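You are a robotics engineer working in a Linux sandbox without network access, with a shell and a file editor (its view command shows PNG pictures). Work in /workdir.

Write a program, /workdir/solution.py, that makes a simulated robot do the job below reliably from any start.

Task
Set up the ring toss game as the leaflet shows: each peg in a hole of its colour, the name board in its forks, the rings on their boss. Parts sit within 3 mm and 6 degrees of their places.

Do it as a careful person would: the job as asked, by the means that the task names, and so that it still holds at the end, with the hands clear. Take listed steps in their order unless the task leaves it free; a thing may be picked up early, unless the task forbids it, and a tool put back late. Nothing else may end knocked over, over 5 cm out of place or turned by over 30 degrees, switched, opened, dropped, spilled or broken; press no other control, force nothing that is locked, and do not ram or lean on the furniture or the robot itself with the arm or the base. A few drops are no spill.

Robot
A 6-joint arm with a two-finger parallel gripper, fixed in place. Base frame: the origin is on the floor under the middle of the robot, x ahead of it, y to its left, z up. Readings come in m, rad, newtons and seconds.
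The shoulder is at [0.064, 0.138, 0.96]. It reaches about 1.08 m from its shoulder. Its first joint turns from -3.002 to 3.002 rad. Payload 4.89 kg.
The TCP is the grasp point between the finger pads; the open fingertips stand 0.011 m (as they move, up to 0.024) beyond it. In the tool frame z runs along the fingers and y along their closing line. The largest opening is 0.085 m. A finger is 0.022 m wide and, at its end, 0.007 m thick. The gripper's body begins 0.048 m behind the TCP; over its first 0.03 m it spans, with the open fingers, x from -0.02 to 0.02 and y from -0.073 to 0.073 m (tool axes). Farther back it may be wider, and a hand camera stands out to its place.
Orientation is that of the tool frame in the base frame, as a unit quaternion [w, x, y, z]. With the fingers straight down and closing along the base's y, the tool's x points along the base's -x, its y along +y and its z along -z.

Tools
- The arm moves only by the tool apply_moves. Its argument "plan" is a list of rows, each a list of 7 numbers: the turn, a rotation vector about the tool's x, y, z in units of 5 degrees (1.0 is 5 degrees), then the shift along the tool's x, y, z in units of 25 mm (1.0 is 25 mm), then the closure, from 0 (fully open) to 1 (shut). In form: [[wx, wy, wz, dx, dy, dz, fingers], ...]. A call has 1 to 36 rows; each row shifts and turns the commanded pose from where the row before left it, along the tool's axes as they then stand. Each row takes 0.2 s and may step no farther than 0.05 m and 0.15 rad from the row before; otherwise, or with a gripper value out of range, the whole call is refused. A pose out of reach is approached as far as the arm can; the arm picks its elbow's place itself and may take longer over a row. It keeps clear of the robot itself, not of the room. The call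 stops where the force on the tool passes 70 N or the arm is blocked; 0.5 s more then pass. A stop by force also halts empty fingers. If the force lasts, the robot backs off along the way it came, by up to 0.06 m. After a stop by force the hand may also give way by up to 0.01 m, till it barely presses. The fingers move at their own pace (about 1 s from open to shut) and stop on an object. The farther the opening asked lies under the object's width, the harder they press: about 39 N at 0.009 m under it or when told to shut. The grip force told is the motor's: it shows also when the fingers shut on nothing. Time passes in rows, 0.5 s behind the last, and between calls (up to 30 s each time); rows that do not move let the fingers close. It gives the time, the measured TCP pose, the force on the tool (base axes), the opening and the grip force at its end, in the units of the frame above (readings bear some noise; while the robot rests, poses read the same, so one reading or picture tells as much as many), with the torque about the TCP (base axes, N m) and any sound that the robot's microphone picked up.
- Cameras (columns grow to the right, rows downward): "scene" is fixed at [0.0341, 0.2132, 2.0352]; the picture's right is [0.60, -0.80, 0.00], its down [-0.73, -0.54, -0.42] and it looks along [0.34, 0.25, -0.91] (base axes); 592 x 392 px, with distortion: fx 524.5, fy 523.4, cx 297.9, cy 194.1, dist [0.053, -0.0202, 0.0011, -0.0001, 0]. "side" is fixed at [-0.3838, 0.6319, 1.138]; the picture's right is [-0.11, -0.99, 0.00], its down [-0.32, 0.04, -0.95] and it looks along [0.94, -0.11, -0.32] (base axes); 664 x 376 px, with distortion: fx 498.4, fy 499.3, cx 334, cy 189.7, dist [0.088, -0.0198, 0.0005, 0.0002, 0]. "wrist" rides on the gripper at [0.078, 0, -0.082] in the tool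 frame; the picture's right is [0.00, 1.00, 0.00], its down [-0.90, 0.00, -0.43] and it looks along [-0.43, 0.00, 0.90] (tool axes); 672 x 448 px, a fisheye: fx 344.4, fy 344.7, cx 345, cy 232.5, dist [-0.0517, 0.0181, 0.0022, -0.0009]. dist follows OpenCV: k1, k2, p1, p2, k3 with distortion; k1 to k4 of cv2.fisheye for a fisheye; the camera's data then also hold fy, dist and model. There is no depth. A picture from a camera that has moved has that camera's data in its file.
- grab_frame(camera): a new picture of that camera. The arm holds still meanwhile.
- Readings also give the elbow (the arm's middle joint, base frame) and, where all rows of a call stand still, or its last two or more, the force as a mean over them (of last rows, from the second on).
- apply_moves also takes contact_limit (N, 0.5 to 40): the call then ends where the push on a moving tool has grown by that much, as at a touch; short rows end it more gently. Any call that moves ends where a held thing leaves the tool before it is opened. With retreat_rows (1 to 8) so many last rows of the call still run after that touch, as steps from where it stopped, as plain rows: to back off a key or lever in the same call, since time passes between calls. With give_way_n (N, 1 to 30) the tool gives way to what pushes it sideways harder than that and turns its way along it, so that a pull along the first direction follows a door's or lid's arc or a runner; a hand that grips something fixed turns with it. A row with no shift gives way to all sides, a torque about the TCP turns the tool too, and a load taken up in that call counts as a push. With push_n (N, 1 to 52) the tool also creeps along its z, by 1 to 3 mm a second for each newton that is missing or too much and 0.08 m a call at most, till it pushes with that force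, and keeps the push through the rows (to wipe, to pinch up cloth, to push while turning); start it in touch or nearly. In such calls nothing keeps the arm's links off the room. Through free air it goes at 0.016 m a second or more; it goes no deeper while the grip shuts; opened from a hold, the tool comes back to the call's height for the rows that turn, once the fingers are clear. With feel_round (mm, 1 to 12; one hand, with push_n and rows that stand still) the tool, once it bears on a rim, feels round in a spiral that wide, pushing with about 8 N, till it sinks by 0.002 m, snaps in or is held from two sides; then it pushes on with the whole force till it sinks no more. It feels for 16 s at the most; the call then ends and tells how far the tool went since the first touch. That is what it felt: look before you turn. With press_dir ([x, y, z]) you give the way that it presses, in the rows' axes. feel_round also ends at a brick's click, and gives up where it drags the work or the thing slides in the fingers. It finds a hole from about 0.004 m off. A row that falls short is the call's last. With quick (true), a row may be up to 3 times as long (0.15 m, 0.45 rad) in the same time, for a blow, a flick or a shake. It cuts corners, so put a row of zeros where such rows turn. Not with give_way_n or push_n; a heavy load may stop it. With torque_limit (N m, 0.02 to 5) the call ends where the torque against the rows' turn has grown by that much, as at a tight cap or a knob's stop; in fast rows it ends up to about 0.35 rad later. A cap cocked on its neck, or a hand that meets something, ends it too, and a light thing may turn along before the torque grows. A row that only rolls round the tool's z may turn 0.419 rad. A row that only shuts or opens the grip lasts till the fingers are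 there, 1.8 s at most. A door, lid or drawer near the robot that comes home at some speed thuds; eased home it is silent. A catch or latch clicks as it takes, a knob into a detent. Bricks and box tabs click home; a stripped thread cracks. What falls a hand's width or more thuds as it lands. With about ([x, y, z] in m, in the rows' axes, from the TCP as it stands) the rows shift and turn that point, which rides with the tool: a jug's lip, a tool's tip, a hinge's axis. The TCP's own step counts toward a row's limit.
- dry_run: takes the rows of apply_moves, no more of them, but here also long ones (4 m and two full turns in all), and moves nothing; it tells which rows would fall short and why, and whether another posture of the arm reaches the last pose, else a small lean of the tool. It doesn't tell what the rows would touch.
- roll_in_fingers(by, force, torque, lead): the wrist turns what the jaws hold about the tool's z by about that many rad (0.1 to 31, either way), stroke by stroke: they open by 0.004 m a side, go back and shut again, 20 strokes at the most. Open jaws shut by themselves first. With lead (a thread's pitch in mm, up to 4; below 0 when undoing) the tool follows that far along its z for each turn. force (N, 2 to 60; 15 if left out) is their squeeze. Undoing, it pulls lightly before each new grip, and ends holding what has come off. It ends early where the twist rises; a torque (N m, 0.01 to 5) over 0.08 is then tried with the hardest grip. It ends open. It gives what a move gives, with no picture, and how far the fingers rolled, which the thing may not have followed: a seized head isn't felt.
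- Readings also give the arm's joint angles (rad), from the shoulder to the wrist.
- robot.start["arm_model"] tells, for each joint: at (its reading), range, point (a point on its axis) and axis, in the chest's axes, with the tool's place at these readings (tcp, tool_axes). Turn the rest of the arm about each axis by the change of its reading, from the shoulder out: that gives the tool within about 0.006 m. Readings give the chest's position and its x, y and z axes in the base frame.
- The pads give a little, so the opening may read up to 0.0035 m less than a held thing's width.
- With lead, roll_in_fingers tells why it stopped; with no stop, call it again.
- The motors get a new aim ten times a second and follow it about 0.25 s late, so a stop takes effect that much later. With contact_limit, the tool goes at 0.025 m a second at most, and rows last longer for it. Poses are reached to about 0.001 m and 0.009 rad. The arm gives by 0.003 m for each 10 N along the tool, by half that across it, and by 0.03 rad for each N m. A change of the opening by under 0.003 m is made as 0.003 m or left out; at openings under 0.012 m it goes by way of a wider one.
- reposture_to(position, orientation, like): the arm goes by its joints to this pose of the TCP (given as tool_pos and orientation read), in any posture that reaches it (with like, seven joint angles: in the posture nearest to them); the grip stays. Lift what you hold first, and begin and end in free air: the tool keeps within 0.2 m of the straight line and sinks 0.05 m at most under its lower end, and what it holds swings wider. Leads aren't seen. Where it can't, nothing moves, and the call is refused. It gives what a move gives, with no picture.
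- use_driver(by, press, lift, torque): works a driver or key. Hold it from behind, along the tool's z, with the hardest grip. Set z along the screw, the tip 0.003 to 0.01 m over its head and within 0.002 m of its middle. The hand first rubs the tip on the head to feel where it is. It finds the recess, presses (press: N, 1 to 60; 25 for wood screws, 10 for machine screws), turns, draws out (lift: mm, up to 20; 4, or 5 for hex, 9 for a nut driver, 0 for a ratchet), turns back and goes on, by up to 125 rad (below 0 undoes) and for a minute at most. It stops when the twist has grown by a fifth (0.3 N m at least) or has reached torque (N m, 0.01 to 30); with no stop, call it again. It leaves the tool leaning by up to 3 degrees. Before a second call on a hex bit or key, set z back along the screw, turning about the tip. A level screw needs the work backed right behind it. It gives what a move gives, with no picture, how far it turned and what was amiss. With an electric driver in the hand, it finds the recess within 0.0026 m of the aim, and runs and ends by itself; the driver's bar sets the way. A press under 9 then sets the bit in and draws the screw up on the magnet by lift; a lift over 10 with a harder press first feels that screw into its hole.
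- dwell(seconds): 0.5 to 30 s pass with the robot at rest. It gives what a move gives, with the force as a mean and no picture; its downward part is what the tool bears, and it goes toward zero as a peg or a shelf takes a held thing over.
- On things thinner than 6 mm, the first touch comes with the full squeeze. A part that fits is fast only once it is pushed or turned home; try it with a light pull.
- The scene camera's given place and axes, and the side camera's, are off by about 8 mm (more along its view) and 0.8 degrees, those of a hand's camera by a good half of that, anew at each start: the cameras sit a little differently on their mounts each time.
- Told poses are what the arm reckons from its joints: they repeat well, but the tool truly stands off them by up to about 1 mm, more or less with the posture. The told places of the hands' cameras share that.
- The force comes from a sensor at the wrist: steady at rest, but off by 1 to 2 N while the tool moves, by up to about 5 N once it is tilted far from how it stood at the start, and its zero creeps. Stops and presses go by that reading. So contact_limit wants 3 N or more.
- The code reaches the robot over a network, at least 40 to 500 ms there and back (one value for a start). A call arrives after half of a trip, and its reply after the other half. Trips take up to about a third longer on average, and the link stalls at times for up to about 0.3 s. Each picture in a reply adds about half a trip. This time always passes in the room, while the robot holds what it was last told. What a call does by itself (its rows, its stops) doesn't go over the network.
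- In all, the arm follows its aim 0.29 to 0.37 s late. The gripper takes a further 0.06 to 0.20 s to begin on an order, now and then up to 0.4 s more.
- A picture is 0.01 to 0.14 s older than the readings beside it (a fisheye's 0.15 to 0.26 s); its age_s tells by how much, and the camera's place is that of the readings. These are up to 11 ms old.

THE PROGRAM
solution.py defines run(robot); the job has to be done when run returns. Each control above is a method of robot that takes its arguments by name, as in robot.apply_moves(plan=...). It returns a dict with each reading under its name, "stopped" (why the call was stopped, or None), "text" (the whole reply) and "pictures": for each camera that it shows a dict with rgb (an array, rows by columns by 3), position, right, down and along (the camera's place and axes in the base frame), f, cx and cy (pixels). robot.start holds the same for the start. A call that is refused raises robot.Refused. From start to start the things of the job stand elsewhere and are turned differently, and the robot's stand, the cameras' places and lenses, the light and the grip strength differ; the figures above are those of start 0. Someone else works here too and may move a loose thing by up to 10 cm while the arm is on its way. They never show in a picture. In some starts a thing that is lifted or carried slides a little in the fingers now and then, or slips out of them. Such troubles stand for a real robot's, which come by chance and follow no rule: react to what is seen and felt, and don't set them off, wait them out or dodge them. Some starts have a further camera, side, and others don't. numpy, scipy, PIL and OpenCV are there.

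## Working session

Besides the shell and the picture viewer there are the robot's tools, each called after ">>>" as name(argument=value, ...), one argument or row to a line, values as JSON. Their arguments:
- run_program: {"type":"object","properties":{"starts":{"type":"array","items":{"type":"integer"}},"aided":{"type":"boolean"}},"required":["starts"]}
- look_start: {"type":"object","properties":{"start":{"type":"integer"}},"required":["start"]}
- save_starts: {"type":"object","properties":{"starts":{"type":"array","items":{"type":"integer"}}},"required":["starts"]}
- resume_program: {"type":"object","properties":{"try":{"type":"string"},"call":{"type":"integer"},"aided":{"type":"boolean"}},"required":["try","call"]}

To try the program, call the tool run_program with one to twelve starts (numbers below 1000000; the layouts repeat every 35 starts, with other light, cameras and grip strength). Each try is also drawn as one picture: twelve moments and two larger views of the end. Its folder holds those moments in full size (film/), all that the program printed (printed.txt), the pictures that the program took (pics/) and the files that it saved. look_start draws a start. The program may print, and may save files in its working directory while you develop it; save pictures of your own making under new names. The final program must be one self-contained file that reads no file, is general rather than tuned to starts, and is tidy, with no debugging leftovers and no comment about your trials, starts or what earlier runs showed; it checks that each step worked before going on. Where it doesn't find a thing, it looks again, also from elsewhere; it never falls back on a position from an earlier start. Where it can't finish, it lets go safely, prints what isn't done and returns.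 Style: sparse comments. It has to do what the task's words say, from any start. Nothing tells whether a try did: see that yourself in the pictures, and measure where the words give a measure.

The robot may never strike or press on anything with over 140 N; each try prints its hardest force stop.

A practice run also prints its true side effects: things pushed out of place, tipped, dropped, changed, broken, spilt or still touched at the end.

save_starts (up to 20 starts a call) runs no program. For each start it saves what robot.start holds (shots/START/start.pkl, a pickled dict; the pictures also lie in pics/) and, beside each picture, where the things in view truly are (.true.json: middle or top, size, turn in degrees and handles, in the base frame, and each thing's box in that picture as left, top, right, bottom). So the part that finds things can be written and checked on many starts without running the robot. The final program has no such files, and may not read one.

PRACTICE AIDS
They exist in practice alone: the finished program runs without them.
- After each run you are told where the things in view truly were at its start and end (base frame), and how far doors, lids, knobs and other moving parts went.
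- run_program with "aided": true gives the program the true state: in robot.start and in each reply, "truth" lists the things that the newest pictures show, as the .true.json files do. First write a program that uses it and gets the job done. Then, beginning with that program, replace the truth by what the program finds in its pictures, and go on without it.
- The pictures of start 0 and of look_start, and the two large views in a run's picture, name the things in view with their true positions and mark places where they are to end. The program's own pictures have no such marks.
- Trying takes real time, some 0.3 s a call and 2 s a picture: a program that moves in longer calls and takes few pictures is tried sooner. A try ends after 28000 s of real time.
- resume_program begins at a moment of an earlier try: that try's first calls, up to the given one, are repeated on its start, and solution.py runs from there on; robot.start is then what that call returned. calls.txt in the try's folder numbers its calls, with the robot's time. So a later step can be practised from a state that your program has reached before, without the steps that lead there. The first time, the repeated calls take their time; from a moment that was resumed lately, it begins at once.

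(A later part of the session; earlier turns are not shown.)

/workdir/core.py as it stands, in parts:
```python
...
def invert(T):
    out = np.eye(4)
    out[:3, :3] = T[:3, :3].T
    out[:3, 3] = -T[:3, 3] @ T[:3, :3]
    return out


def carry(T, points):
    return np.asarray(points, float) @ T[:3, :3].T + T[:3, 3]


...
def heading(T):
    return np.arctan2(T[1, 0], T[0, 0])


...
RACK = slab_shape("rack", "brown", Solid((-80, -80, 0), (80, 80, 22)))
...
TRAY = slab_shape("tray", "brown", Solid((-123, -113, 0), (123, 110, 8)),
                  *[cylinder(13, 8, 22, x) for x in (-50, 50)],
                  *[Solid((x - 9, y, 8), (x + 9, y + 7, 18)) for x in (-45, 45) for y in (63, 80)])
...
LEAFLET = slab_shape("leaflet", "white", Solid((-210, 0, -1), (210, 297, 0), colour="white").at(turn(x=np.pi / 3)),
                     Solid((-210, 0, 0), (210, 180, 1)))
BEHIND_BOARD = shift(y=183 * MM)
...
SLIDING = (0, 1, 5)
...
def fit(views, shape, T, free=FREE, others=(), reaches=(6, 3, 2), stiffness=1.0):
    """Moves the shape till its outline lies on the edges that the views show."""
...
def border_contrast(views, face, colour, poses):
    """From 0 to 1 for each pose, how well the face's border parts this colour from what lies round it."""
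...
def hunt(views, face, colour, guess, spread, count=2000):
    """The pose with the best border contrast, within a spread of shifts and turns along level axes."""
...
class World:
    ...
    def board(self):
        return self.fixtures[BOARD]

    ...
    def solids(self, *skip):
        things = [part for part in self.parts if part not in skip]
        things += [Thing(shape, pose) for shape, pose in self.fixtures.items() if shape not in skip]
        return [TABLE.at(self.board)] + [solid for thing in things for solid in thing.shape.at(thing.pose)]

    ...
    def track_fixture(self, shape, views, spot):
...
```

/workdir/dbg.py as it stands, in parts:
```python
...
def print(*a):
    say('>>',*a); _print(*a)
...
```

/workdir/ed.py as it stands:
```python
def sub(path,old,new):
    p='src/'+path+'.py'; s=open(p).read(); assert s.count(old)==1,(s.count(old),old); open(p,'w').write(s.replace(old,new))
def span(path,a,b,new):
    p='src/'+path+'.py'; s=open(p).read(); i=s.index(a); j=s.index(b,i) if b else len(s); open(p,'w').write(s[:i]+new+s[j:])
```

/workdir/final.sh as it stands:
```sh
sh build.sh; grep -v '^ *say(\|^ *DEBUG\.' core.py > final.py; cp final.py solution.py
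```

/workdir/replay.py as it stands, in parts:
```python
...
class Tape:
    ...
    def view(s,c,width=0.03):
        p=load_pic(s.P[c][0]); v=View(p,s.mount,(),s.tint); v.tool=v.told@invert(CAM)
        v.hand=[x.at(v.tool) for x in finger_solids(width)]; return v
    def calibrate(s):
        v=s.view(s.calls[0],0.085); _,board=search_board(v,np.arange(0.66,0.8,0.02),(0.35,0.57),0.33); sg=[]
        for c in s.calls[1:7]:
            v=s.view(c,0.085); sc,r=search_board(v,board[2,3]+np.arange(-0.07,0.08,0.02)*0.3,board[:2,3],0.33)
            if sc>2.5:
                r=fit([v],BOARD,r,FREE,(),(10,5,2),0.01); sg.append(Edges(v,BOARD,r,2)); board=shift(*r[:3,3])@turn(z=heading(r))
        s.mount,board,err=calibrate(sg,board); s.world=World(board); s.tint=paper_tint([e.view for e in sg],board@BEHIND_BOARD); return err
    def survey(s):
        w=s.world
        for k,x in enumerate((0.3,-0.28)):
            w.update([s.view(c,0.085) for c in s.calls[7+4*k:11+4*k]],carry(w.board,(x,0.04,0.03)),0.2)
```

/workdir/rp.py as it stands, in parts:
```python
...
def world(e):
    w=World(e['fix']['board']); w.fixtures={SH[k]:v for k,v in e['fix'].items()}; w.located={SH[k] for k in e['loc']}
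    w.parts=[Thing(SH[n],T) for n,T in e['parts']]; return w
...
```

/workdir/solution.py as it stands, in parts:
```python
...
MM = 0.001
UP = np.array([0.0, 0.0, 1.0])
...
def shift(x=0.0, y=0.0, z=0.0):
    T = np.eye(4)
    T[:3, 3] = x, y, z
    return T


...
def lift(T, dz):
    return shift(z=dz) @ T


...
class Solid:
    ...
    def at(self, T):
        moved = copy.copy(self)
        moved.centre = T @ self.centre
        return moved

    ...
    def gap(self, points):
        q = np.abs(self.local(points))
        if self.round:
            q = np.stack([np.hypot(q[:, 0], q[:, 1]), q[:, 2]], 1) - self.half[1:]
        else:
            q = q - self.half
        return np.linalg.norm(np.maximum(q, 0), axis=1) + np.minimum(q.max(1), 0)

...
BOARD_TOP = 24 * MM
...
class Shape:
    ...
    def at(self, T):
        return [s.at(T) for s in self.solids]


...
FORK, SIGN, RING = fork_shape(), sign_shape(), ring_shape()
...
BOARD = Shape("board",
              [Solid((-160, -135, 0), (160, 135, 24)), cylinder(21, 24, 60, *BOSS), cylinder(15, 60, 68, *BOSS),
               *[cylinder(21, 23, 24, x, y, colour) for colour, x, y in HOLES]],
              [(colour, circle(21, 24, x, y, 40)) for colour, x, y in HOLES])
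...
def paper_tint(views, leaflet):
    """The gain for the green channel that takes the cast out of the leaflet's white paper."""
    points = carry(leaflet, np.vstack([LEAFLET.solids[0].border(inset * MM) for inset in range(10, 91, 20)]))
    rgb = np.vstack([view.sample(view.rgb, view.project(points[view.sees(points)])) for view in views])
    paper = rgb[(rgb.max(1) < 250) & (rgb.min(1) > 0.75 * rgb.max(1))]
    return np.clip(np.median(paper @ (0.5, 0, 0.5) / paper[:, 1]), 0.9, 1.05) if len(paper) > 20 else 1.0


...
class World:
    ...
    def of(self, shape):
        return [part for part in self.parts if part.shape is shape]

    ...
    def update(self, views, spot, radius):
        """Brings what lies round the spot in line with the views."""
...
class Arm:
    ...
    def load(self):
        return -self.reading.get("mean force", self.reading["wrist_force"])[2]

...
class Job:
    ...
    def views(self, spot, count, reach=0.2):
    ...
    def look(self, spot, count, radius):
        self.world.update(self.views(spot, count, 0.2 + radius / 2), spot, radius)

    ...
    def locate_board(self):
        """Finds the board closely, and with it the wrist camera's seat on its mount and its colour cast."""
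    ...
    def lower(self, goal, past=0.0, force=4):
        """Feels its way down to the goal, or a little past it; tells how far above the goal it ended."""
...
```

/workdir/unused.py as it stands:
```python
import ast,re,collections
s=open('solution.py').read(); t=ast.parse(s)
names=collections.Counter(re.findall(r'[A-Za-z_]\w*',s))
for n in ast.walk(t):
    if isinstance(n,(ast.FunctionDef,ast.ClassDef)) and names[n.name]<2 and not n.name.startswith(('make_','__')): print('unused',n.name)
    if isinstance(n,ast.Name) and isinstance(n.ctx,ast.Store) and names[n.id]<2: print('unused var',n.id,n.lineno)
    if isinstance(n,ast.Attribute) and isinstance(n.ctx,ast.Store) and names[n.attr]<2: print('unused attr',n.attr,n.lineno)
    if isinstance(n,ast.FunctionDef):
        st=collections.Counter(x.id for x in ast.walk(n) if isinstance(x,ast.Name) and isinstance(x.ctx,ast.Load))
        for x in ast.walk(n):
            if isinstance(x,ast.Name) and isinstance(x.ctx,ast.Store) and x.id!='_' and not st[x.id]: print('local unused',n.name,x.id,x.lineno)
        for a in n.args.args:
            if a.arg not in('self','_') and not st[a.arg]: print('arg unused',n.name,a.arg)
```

View /workdir/v/a.png

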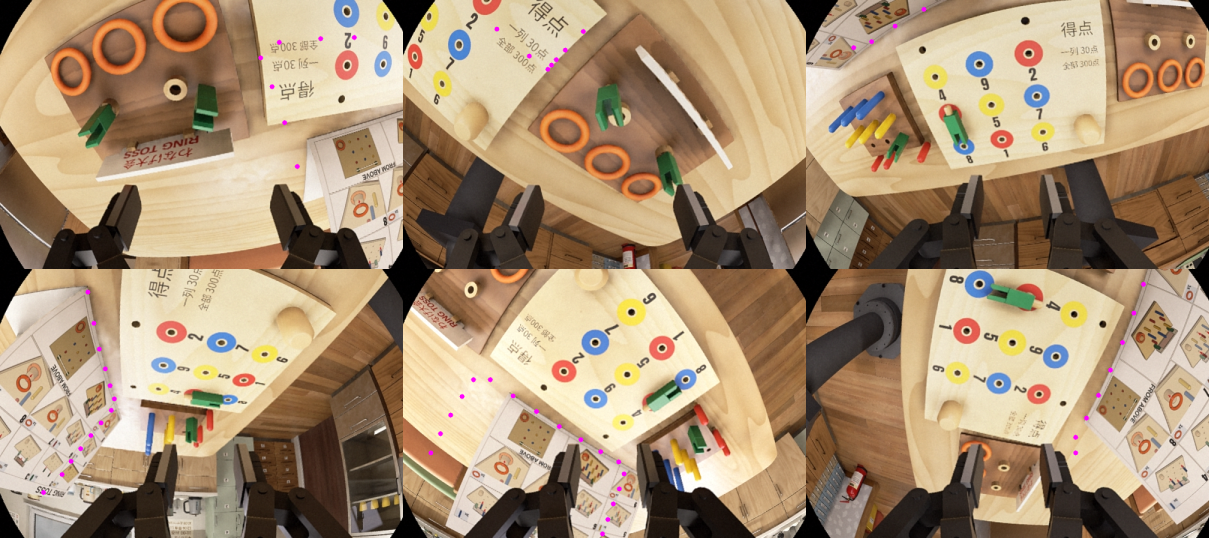

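```bash
cd /workdir && export OMP_NUM_THREADS=1 && cat > t102.py <<'EOF'
from replay import *
import glob,os,pickle
runs=sorted(os.path.basename(d) for p in ('045_*','046_*','047_*','053_*') for d in glob.glob('runs/'+p))
k=int(sys.argv[1]); out={}
for run in runs[k::2]:
    try:
        t=Tape(run); t.calibrate(); w=t.world
    except Exception as e: print(run,e); continue
    V=[t.view(c,0.085) for c in t.calls[1:15]]
    def st(): 
        E=invert(w.board)@w.fixtures[LEAFLET]; return '%5.0f %4.0f %5.1f %s'%(E[0,3]*1000,E[1,3]*1000,np.degrees(heading(E)),'L' if LEAFLET in w.located else '-')
    for j,x in enumerate((0.3,-0.28)):
        for s in (RACK,TRAY,LEAFLET): w.track_fixture(s,V[6+4*j:10+4*j],carry(w.board,(x,0.04,0.03)))
    a=st(); out[run]=(t.mount,t.tint,{s.name:T for s,T in w.fixtures.items()})
    face=LEAFLET.solids[0]; guess=w.board@BEHIND_BOARD; others=w.solids(LEAFLET)[1:]
    T=hunt(V,face,'white',guess,(0.16,0.06,0,0,0,0.25)); c=border_contrast(V,face,'white',T[None])[0]
    w.fixtures[LEAFLET]=T; b=st()
    w.fixtures[LEAFLET]=fit(V,LEAFLET,T,SLIDING,others,(8,4,2))
    print(int(run[9:])%35,run,'|',a,'| all',b,'%.2f'%c,'|',st(),flush=True)
pickle.dump(out,open('leaf%d.pkl'%k,'wb'))
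EOF
(timeout 570 python t102.py 0 > l0.txt 2>&1 &) ; timeout 570 python t102.py 1 > l1.txt 2>&1; sleep 5; cat l0.txt l1.txt | sort -n
```

```text
0 046_start1120 |    -9  185   2.4 L | all   -13  184   2.7 L 0.25 |   -10  185   3.3 L
1 046_start1121 |    -3  172  -2.9 L | all    -3  172  -1.7 L 0.27 |    -1  173  -2.0 L
2 046_start1122 |    41  193  -8.3 L | all    41  191  -7.1 L 0.32 |    44  191  -6.7 L
3 046_start1123 |  -131  230 -12.6 L | all  -132  229 -13.0 L 0.30 |  -131  231 -12.7 L
4 046_start1124 |  -104  214 -14.1 L | all  -107  212 -15.1 L 0.30 |  -106  216 -15.1 L
5 046_start1125 |   -15  169   0.2 L | all   -15  169   1.2 L 0.26 |   -13  169   1.2 L
6 046_start1126 |    52  174   2.0 L | all    49  176   1.4 L 0.20 |    53  174   2.6 L
7 047_start1127 |    -8  175   2.5 L | all    -9  169   1.0 L 0.30 |    -9  170   1.3 L
8 047_start1128 |   -74  199   1.3 L | all   -73  199   2.6 L 0.25 |   -71  199   3.5 L
9 047_start1129 |   -64  181  -1.9 L | all   -67  179  -2.6 L 0.25 |   -64  181  -2.7 L
10 047_start1130 |   -23  206   3.7 L | all   -26  210   3.3 L 0.25 |   -25  211   3.2 L
10 053_start1165 |   -25  210   2.0 L | all   -25  209   3.5 L 0.30 |   -24  210   4.0 L
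11 047_start1131 |    -1  172  -1.7 L | all    -2  171  -0.4 L 0.28 |     0  172  -0.4 L
12 047_start1132 |     0  183  -0.0 - | all  -125  175   3.9 - 0.25 |  -122  172   4.9 -
13 047_start1133 |   -20  177   0.1 L | all   -20  176   1.1 L 0.32 |   -19  178   1.5 L
14 047_start1134 |    -1  164  -1.9 L | all    -3  167  -1.8 L 0.25 |    -2  164  -1.4 L
15 045_start1100 |   -76  225  -2.4 L | all   -77  225  -3.3 L 0.28 |   -76  227  -3.1 L
15 053_start1135 |   -76  226  -2.3 L | all   -80  226  -3.7 L 0.29 |   -77  227  -3.1 L
16 047_start1136 |    -2  172  -1.6 L | all    -2  172  -0.6 L 0.29 |     1  172  -0.3 L
17 047_start1137 |    -4  173  -0.1 L | all    -2  172  -0.9 L 0.28 |    -3  172  -0.5 L
18 045_start1103 |    -7  173  -3.0 L | all    -5  171  -1.6 L 0.29 |    -2  171  -1.1 L
18 053_start1138 |    -7  173  -3.0 L | all    -3  173  -1.6 L 0.25 |    -3  171  -1.1 L
19 045_start1069 |   -13  173   1.2 L | all   -14  173   2.3 L 0.30 |   -10  174   2.5 L
19 053_start1139 |   -14  174   1.2 L | all   -13  173   2.2 L 0.28 |   -11  173   2.6 L
20 045_start1070 |   -96  174   3.3 L | all   -98  176   2.1 L 0.25 |   -96  175   3.3 L
20 053_start1140 |   -96  176   3.3 L | all   -98  176   2.5 L 0.27 |   -98  176   2.9 L
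21 045_start1071 |     5  161  -2.3 L | all     6  162  -1.7 L 0.26 |     8  160  -1.3 L
21 053_start1141 |     6  160  -2.4 L | all     4  164  -2.6 L 0.26 |     6  160  -2.2 L
22 045_start1072 |   -11  180  -0.2 L | all    -9  178   0.9 L 0.28 |    -8  177   1.5 L
22 053_start1142 |   -10  178  -0.3 L | all   -11  177   0.8 L 0.30 |    -9  177   1.6 L
23 045_start1073 |  -106  190  -1.4 L | all  -106  188  -2.0 L 0.30 |  -103  191  -1.8 L
23 053_start1143 |  -104  188  -1.2 L | all  -104  189  -1.7 L 0.27 |  -104  191  -1.7 L
24 045_start1074 |  -102  203  -2.1 L | all  -104  204  -3.2 L 0.26 |  -102  204  -2.4 L
24 053_start1144 |  -102  203  -2.0 L | all  -103  202  -2.6 L 0.27 |  -102  203  -2.2 L
25 047_start1145 |     7  188  -6.2 L | all     6  186  -5.4 L 0.28 |     8  188  -5.2 L
26 045_start1076 |     7  222  -4.8 L | all     7  224  -3.2 L 0.21 |     7  224  -3.3 L
26 053_start1146 |    11  224  -3.6 L | all     7  221  -3.4 L 0.28 |     7  223  -3.5 L
27 045_start1077 |   -73  197   2.4 L | all   -71  198   2.0 L 0.27 |   -70  199   2.3 L
27 053_start1147 |   -70  198   2.7 L | all   -71  199   2.3 L 0.28 |   -70  198   2.3 L
28 045_start1078 |  -110  212  -8.4 L | all  -111  211  -9.1 L 0.27 |  -112  215  -8.9 L
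28 053_start1148 |  -110  212  -8.3 L | all  -110  213  -9.6 L 0.26 |  -108  214  -9.0 L
29 045_start1079 |     0  181  -2.4 L | all    -1  178  -2.0 L 0.28 |    -0  180  -2.3 L
30 046_start1115 |   -62  200   7.1 L | all   -65  199   6.6 L 0.26 |   -63  202   6.9 L
31 046_start1116 |   -14  184   1.3 L | all   -12  182   3.1 L 0.28 |   -10  181   3.3 L
32 046_start1117 |   -96  218 -11.3 L | all   -97  217 -11.8 L 0.23 |   -95  218 -11.6 L
33 046_start1118 |   -11  181   0.1 L | all   -10  180   1.4 L 0.28 |    -9  178   2.0 L
34 046_start1119 |    -2  228   1.7 L | all    -5  225   2.3 L 0.32 |    -5  228   2.1 L
34 047_start1154 |    -5  227   0.6 L | all    -8  226   1.6 L 0.31 |    -6  229   1.7 L
```

```bash
cd /workdir && export OMP_NUM_THREADS=1 && python - <<'EOF'
from ed import sub
sub('b5_world','''        if after > max(0.5, before + 0.15) and evidence > 200:
            self.fixtures[shape] = T
            self.located.add(shape)
''','''        overlap = -BOARD.solids[0].at(self.board).gap(carry(lift(T, BOARD_TOP / 2), shape.skin)).min()
        if after > max(0.5, before + 0.15) and evidence > 200 and overlap < 10 * MM:
            self.fixtures[shape] = T
            self.located.add(shape)

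    def locate_leaflet(self, views):
        """Against a bright table its border is faint, and shows only in many views taken together."""
        face = LEAFLET.solids[0]
        T = hunt(views, face, LEAFLET.colour, self.board @ BEHIND_BOARD, (0.16, 0.06, 0, 0, 0, 0.25))
        if border_contrast(views, face, LEAFLET.colour, T[None])[0] > 0.12:
            self.fixtures[LEAFLET] = T
            self.located.add(LEAFLET)
''')
sub('e_job','''        self.world.update(self.views(spot, count, 0.2 + radius / 2), spot, radius)
''','''        views = self.views(spot, count, 0.2 + radius / 2)
        self.world.update(views, spot, radius)
        return views
''')
sub('e_job','''        """Finds the board closely, and with it the wrist camera's seat on its mount and its colour cast."""''',
'''        """Finds the board closely, and with it the wrist camera's seat and colour cast; gives the views."""''')
sub('e_job','''                    self.mount, self.world.fixtures[BOARD] = mount, fine
                    self.tint = paper_tint([edges.view for edges in sightings], fine @ BEHIND_BOARD)
                    return
''','''                    views = [edges.view for edges in sightings]
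                    self.mount, self.world.fixtures[BOARD] = mount, fine
                    self.tint = paper_tint(views, fine @ BEHIND_BOARD)
                    return views
''')
sub('e_job','''        for x in (0.3, -0.28):
            self.look(carry(self.world.board, (x, 0.04, 0.03)), 4, 0.2)
''','''        views = self.locate_board()
        for x in (0.3, -0.28):
            views += self.look(carry(self.world.board, (x, 0.04, 0.03)), 4, 0.2)
        if LEAFLET not in self.world.located:
            self.world.locate_leaflet(views)
''')
sub('e_job','''        self.locate_board()
        self.survey()
''','''        self.survey()
''')
EOF
sh final.sh; cat > t103.py <<'EOF'
from replay import *
import pickle
t=Tape('047_start1132'); t.calibrate(); t.survey(); w=t.world
def fx(): print({k.name:(np.round((invert(w.board)@v)[:2,3]*1000),round(np.degrees(heading(invert(w.board)@v)),1),k in w.located) for k,v in w.fixtures.items() if k is LEAFLET})
f=min(w.of(FORK),key=lambda p:np.linalg.norm(p.middle))
w.update([t.view(c,0.085) for c in (34,36)],f.middle,0.02); fx()
w.locate_leaflet([t.view(c,0.085) for c in t.calls[1:15]]); fx()
for cs,spot in (((34,36),f.middle),((156,158),carry(w.fixtures[RACK],(0,-0.05,0.05))),((178,180,182,184),carry(w.board,(-0.1,0,0.03))),((414,416,418,420),w.board[:3,3]+0.05*UP)):
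    w.update([t.view(c,0.085) for c in cs],spot,0.02); fx()
worst=collections.defaultdict(list)
for k in (0,1):
    for run,(m,ti,fix) in pickle.load(open('leaf%d.pkl'%k,'rb')).items():
        for s in (RACK,TRAY,LEAFLET):
            if s.name in fix: worst[s.name].append(-BOARD.solids[0].at(fix['board']).gap(carry(lift(fix[s.name],BOARD_TOP/2),s.skin)).min())
print({k:np.round(np.sort(v)[-3:]*1000,1) for k,v in worst.items()})
EOF
python t103.py; python unused.py; awk 'length>120' solution.py | wc -l; grep -c 'say(\|DEBUG\|truth\|open(' solution.py
```

```text
{'leaflet': (array([  0., 183.]), np.float64(-0.0), False)}
{'leaflet': (array([-125.,  175.]), np.float64(3.9), True)}
{'leaflet': (array([-125.,  175.]), np.float64(3.9), True)}
{'leaflet': (array([-125.,  175.]), np.float64(3.9), True)}
{'leaflet': (array([-125.,  175.]), np.float64(3.9), True)}
{'leaflet': (array([-125.,  175.]), np.float64(3.9), True)}
{'rack': array([-27.4, -20.1, -18.2]), 'tray': array([-23.1, -21.8, -20.5]), 'leaflet': array([-24.3, -21.2, -19.9])}
local unused press_home height 1787
0
0
```

```bash
cd /workdir && export OMP_NUM_THREADS=1 && python - <<'EOF'
from ed import sub
sub('e_job','''        height = self.lower(shift(*error[:2] / 2, min(error[2], 0)) @ goal, 6 * MM, 10)
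        say("  pressed home", height / MM, self.arm.load)
''','''        self.lower(shift(*error[:2] / 2, min(error[2], 0)) @ goal, 6 * MM, 10)
''')
EOF
sh final.sh && python unused.py; awk 'length>120' solution.py | wc -l; grep -c 'say(\|DEBUG\|truth\|open(' solution.py; python -m py_compile solution.py && cp solution.py cand_059.py; diff good_047.py solution.py | grep '^>' | cut -c3- | head -90
```

```text
0
0
    def neighbour(self, part):
        """The placed peg or name board of another kind that is closest to the part, if one is close."""
        skin = carry(part.pose, part.shape.skin)
        apart = {other: gaps(skin, other.shape.at(other.pose), 0.1).min() for other in self.parts
                 if other.shape not in (FORK, RING, part.shape) and self.placed(other)}
        return min((other for other in apart if apart[other] < 0.05), key=apart.get, default=None)

        overlap = -BOARD.solids[0].at(self.board).gap(carry(lift(T, BOARD_TOP / 2), shape.skin)).min()
        if after > max(0.5, before + 0.15) and evidence > 200 and overlap < 10 * MM:
    def locate_leaflet(self, views):
        """Against a bright table its border is faint, and shows only in many views taken together."""
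        face = LEAFLET.solids[0]
        T = hunt(views, face, LEAFLET.colour, self.board @ BEHIND_BOARD, (0.16, 0.06, 0, 0, 0, 0.25))
        if border_contrast(views, face, LEAFLET.colour, T[None])[0] > 0.12:
            self.fixtures[LEAFLET] = T
            self.located.add(LEAFLET)

        self.aside = None
        places = [] if part is self.aside else world.due(shape)
        entries = [(T, 0, "place") for T in places if set(world.blockers(shape, T)) <= {part}]
                    cost = 2 * distance(spot, part.pose) + 2 * (base is BOARD and part is self.aside)
        return None
        views = self.views(spot, count, 0.2 + radius / 2)
        self.world.update(views, spot, radius)
        return views
        """Finds the board closely, and with it the wrist camera's seat and colour cast; gives the views."""
                    views = [edges.view for edges in sightings]
                    self.tint = paper_tint(views, fine @ BEHIND_BOARD)
                    return views
        views = self.locate_board()
            views += self.look(carry(self.world.board, (x, 0.04, 0.03)), 4, 0.2)
        if LEAFLET not in self.world.located:
            self.world.locate_leaflet(views)
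    def lower(self, goal, past=0.0, force=4):
            stopped = self.move([lift(goal, -past)], 0.004, contact_limit=force)
    def drag(self, part, tool, move):
        if kind == "rest" or abs(height) < 2 * MM:
        if height > slack:
            height = self.work_in(target, slack)
        if height < slack and shape.length:
            self.press_home(target @ self.grasp.pose)
        return height < slack

    def work_in(self, target, slack):
        """Looks at a part that stopped short and feels for its hole; tells how far above the target it then is."""
        shape = self.held.shape
        return height

    def press_home(self, goal):
        """A tenon that is let go short of home may spring out. Going halfway back to the goal eases its cant."""
        error = (self.arm.pose - goal)[:3, 3]
        self.lower(shift(*error[:2] / 2, min(error[2], 0)) @ goal, 6 * MM, 10)
            elif plan := self.planner.drag(part):
                self.drag(part, *plan)
                self.make_room(part)

    def make_room(self, part):
        """Sets aside the nearest part that hems in a fallen one; that step is then due again."""
        neighbour = self.planner.aside = self.world.neighbour(part)
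        try:
            if not (plan := neighbour and self.planner.pick(neighbour)):
                raise Trouble(f"there is no room to grip a {part.shape.name}")
            print(f"Setting a {neighbour.shape.name} aside to reach a {part.shape.name}.")
            self.take(neighbour, *plan)
            self.put()
        finally:
            self.planner.aside = None
```

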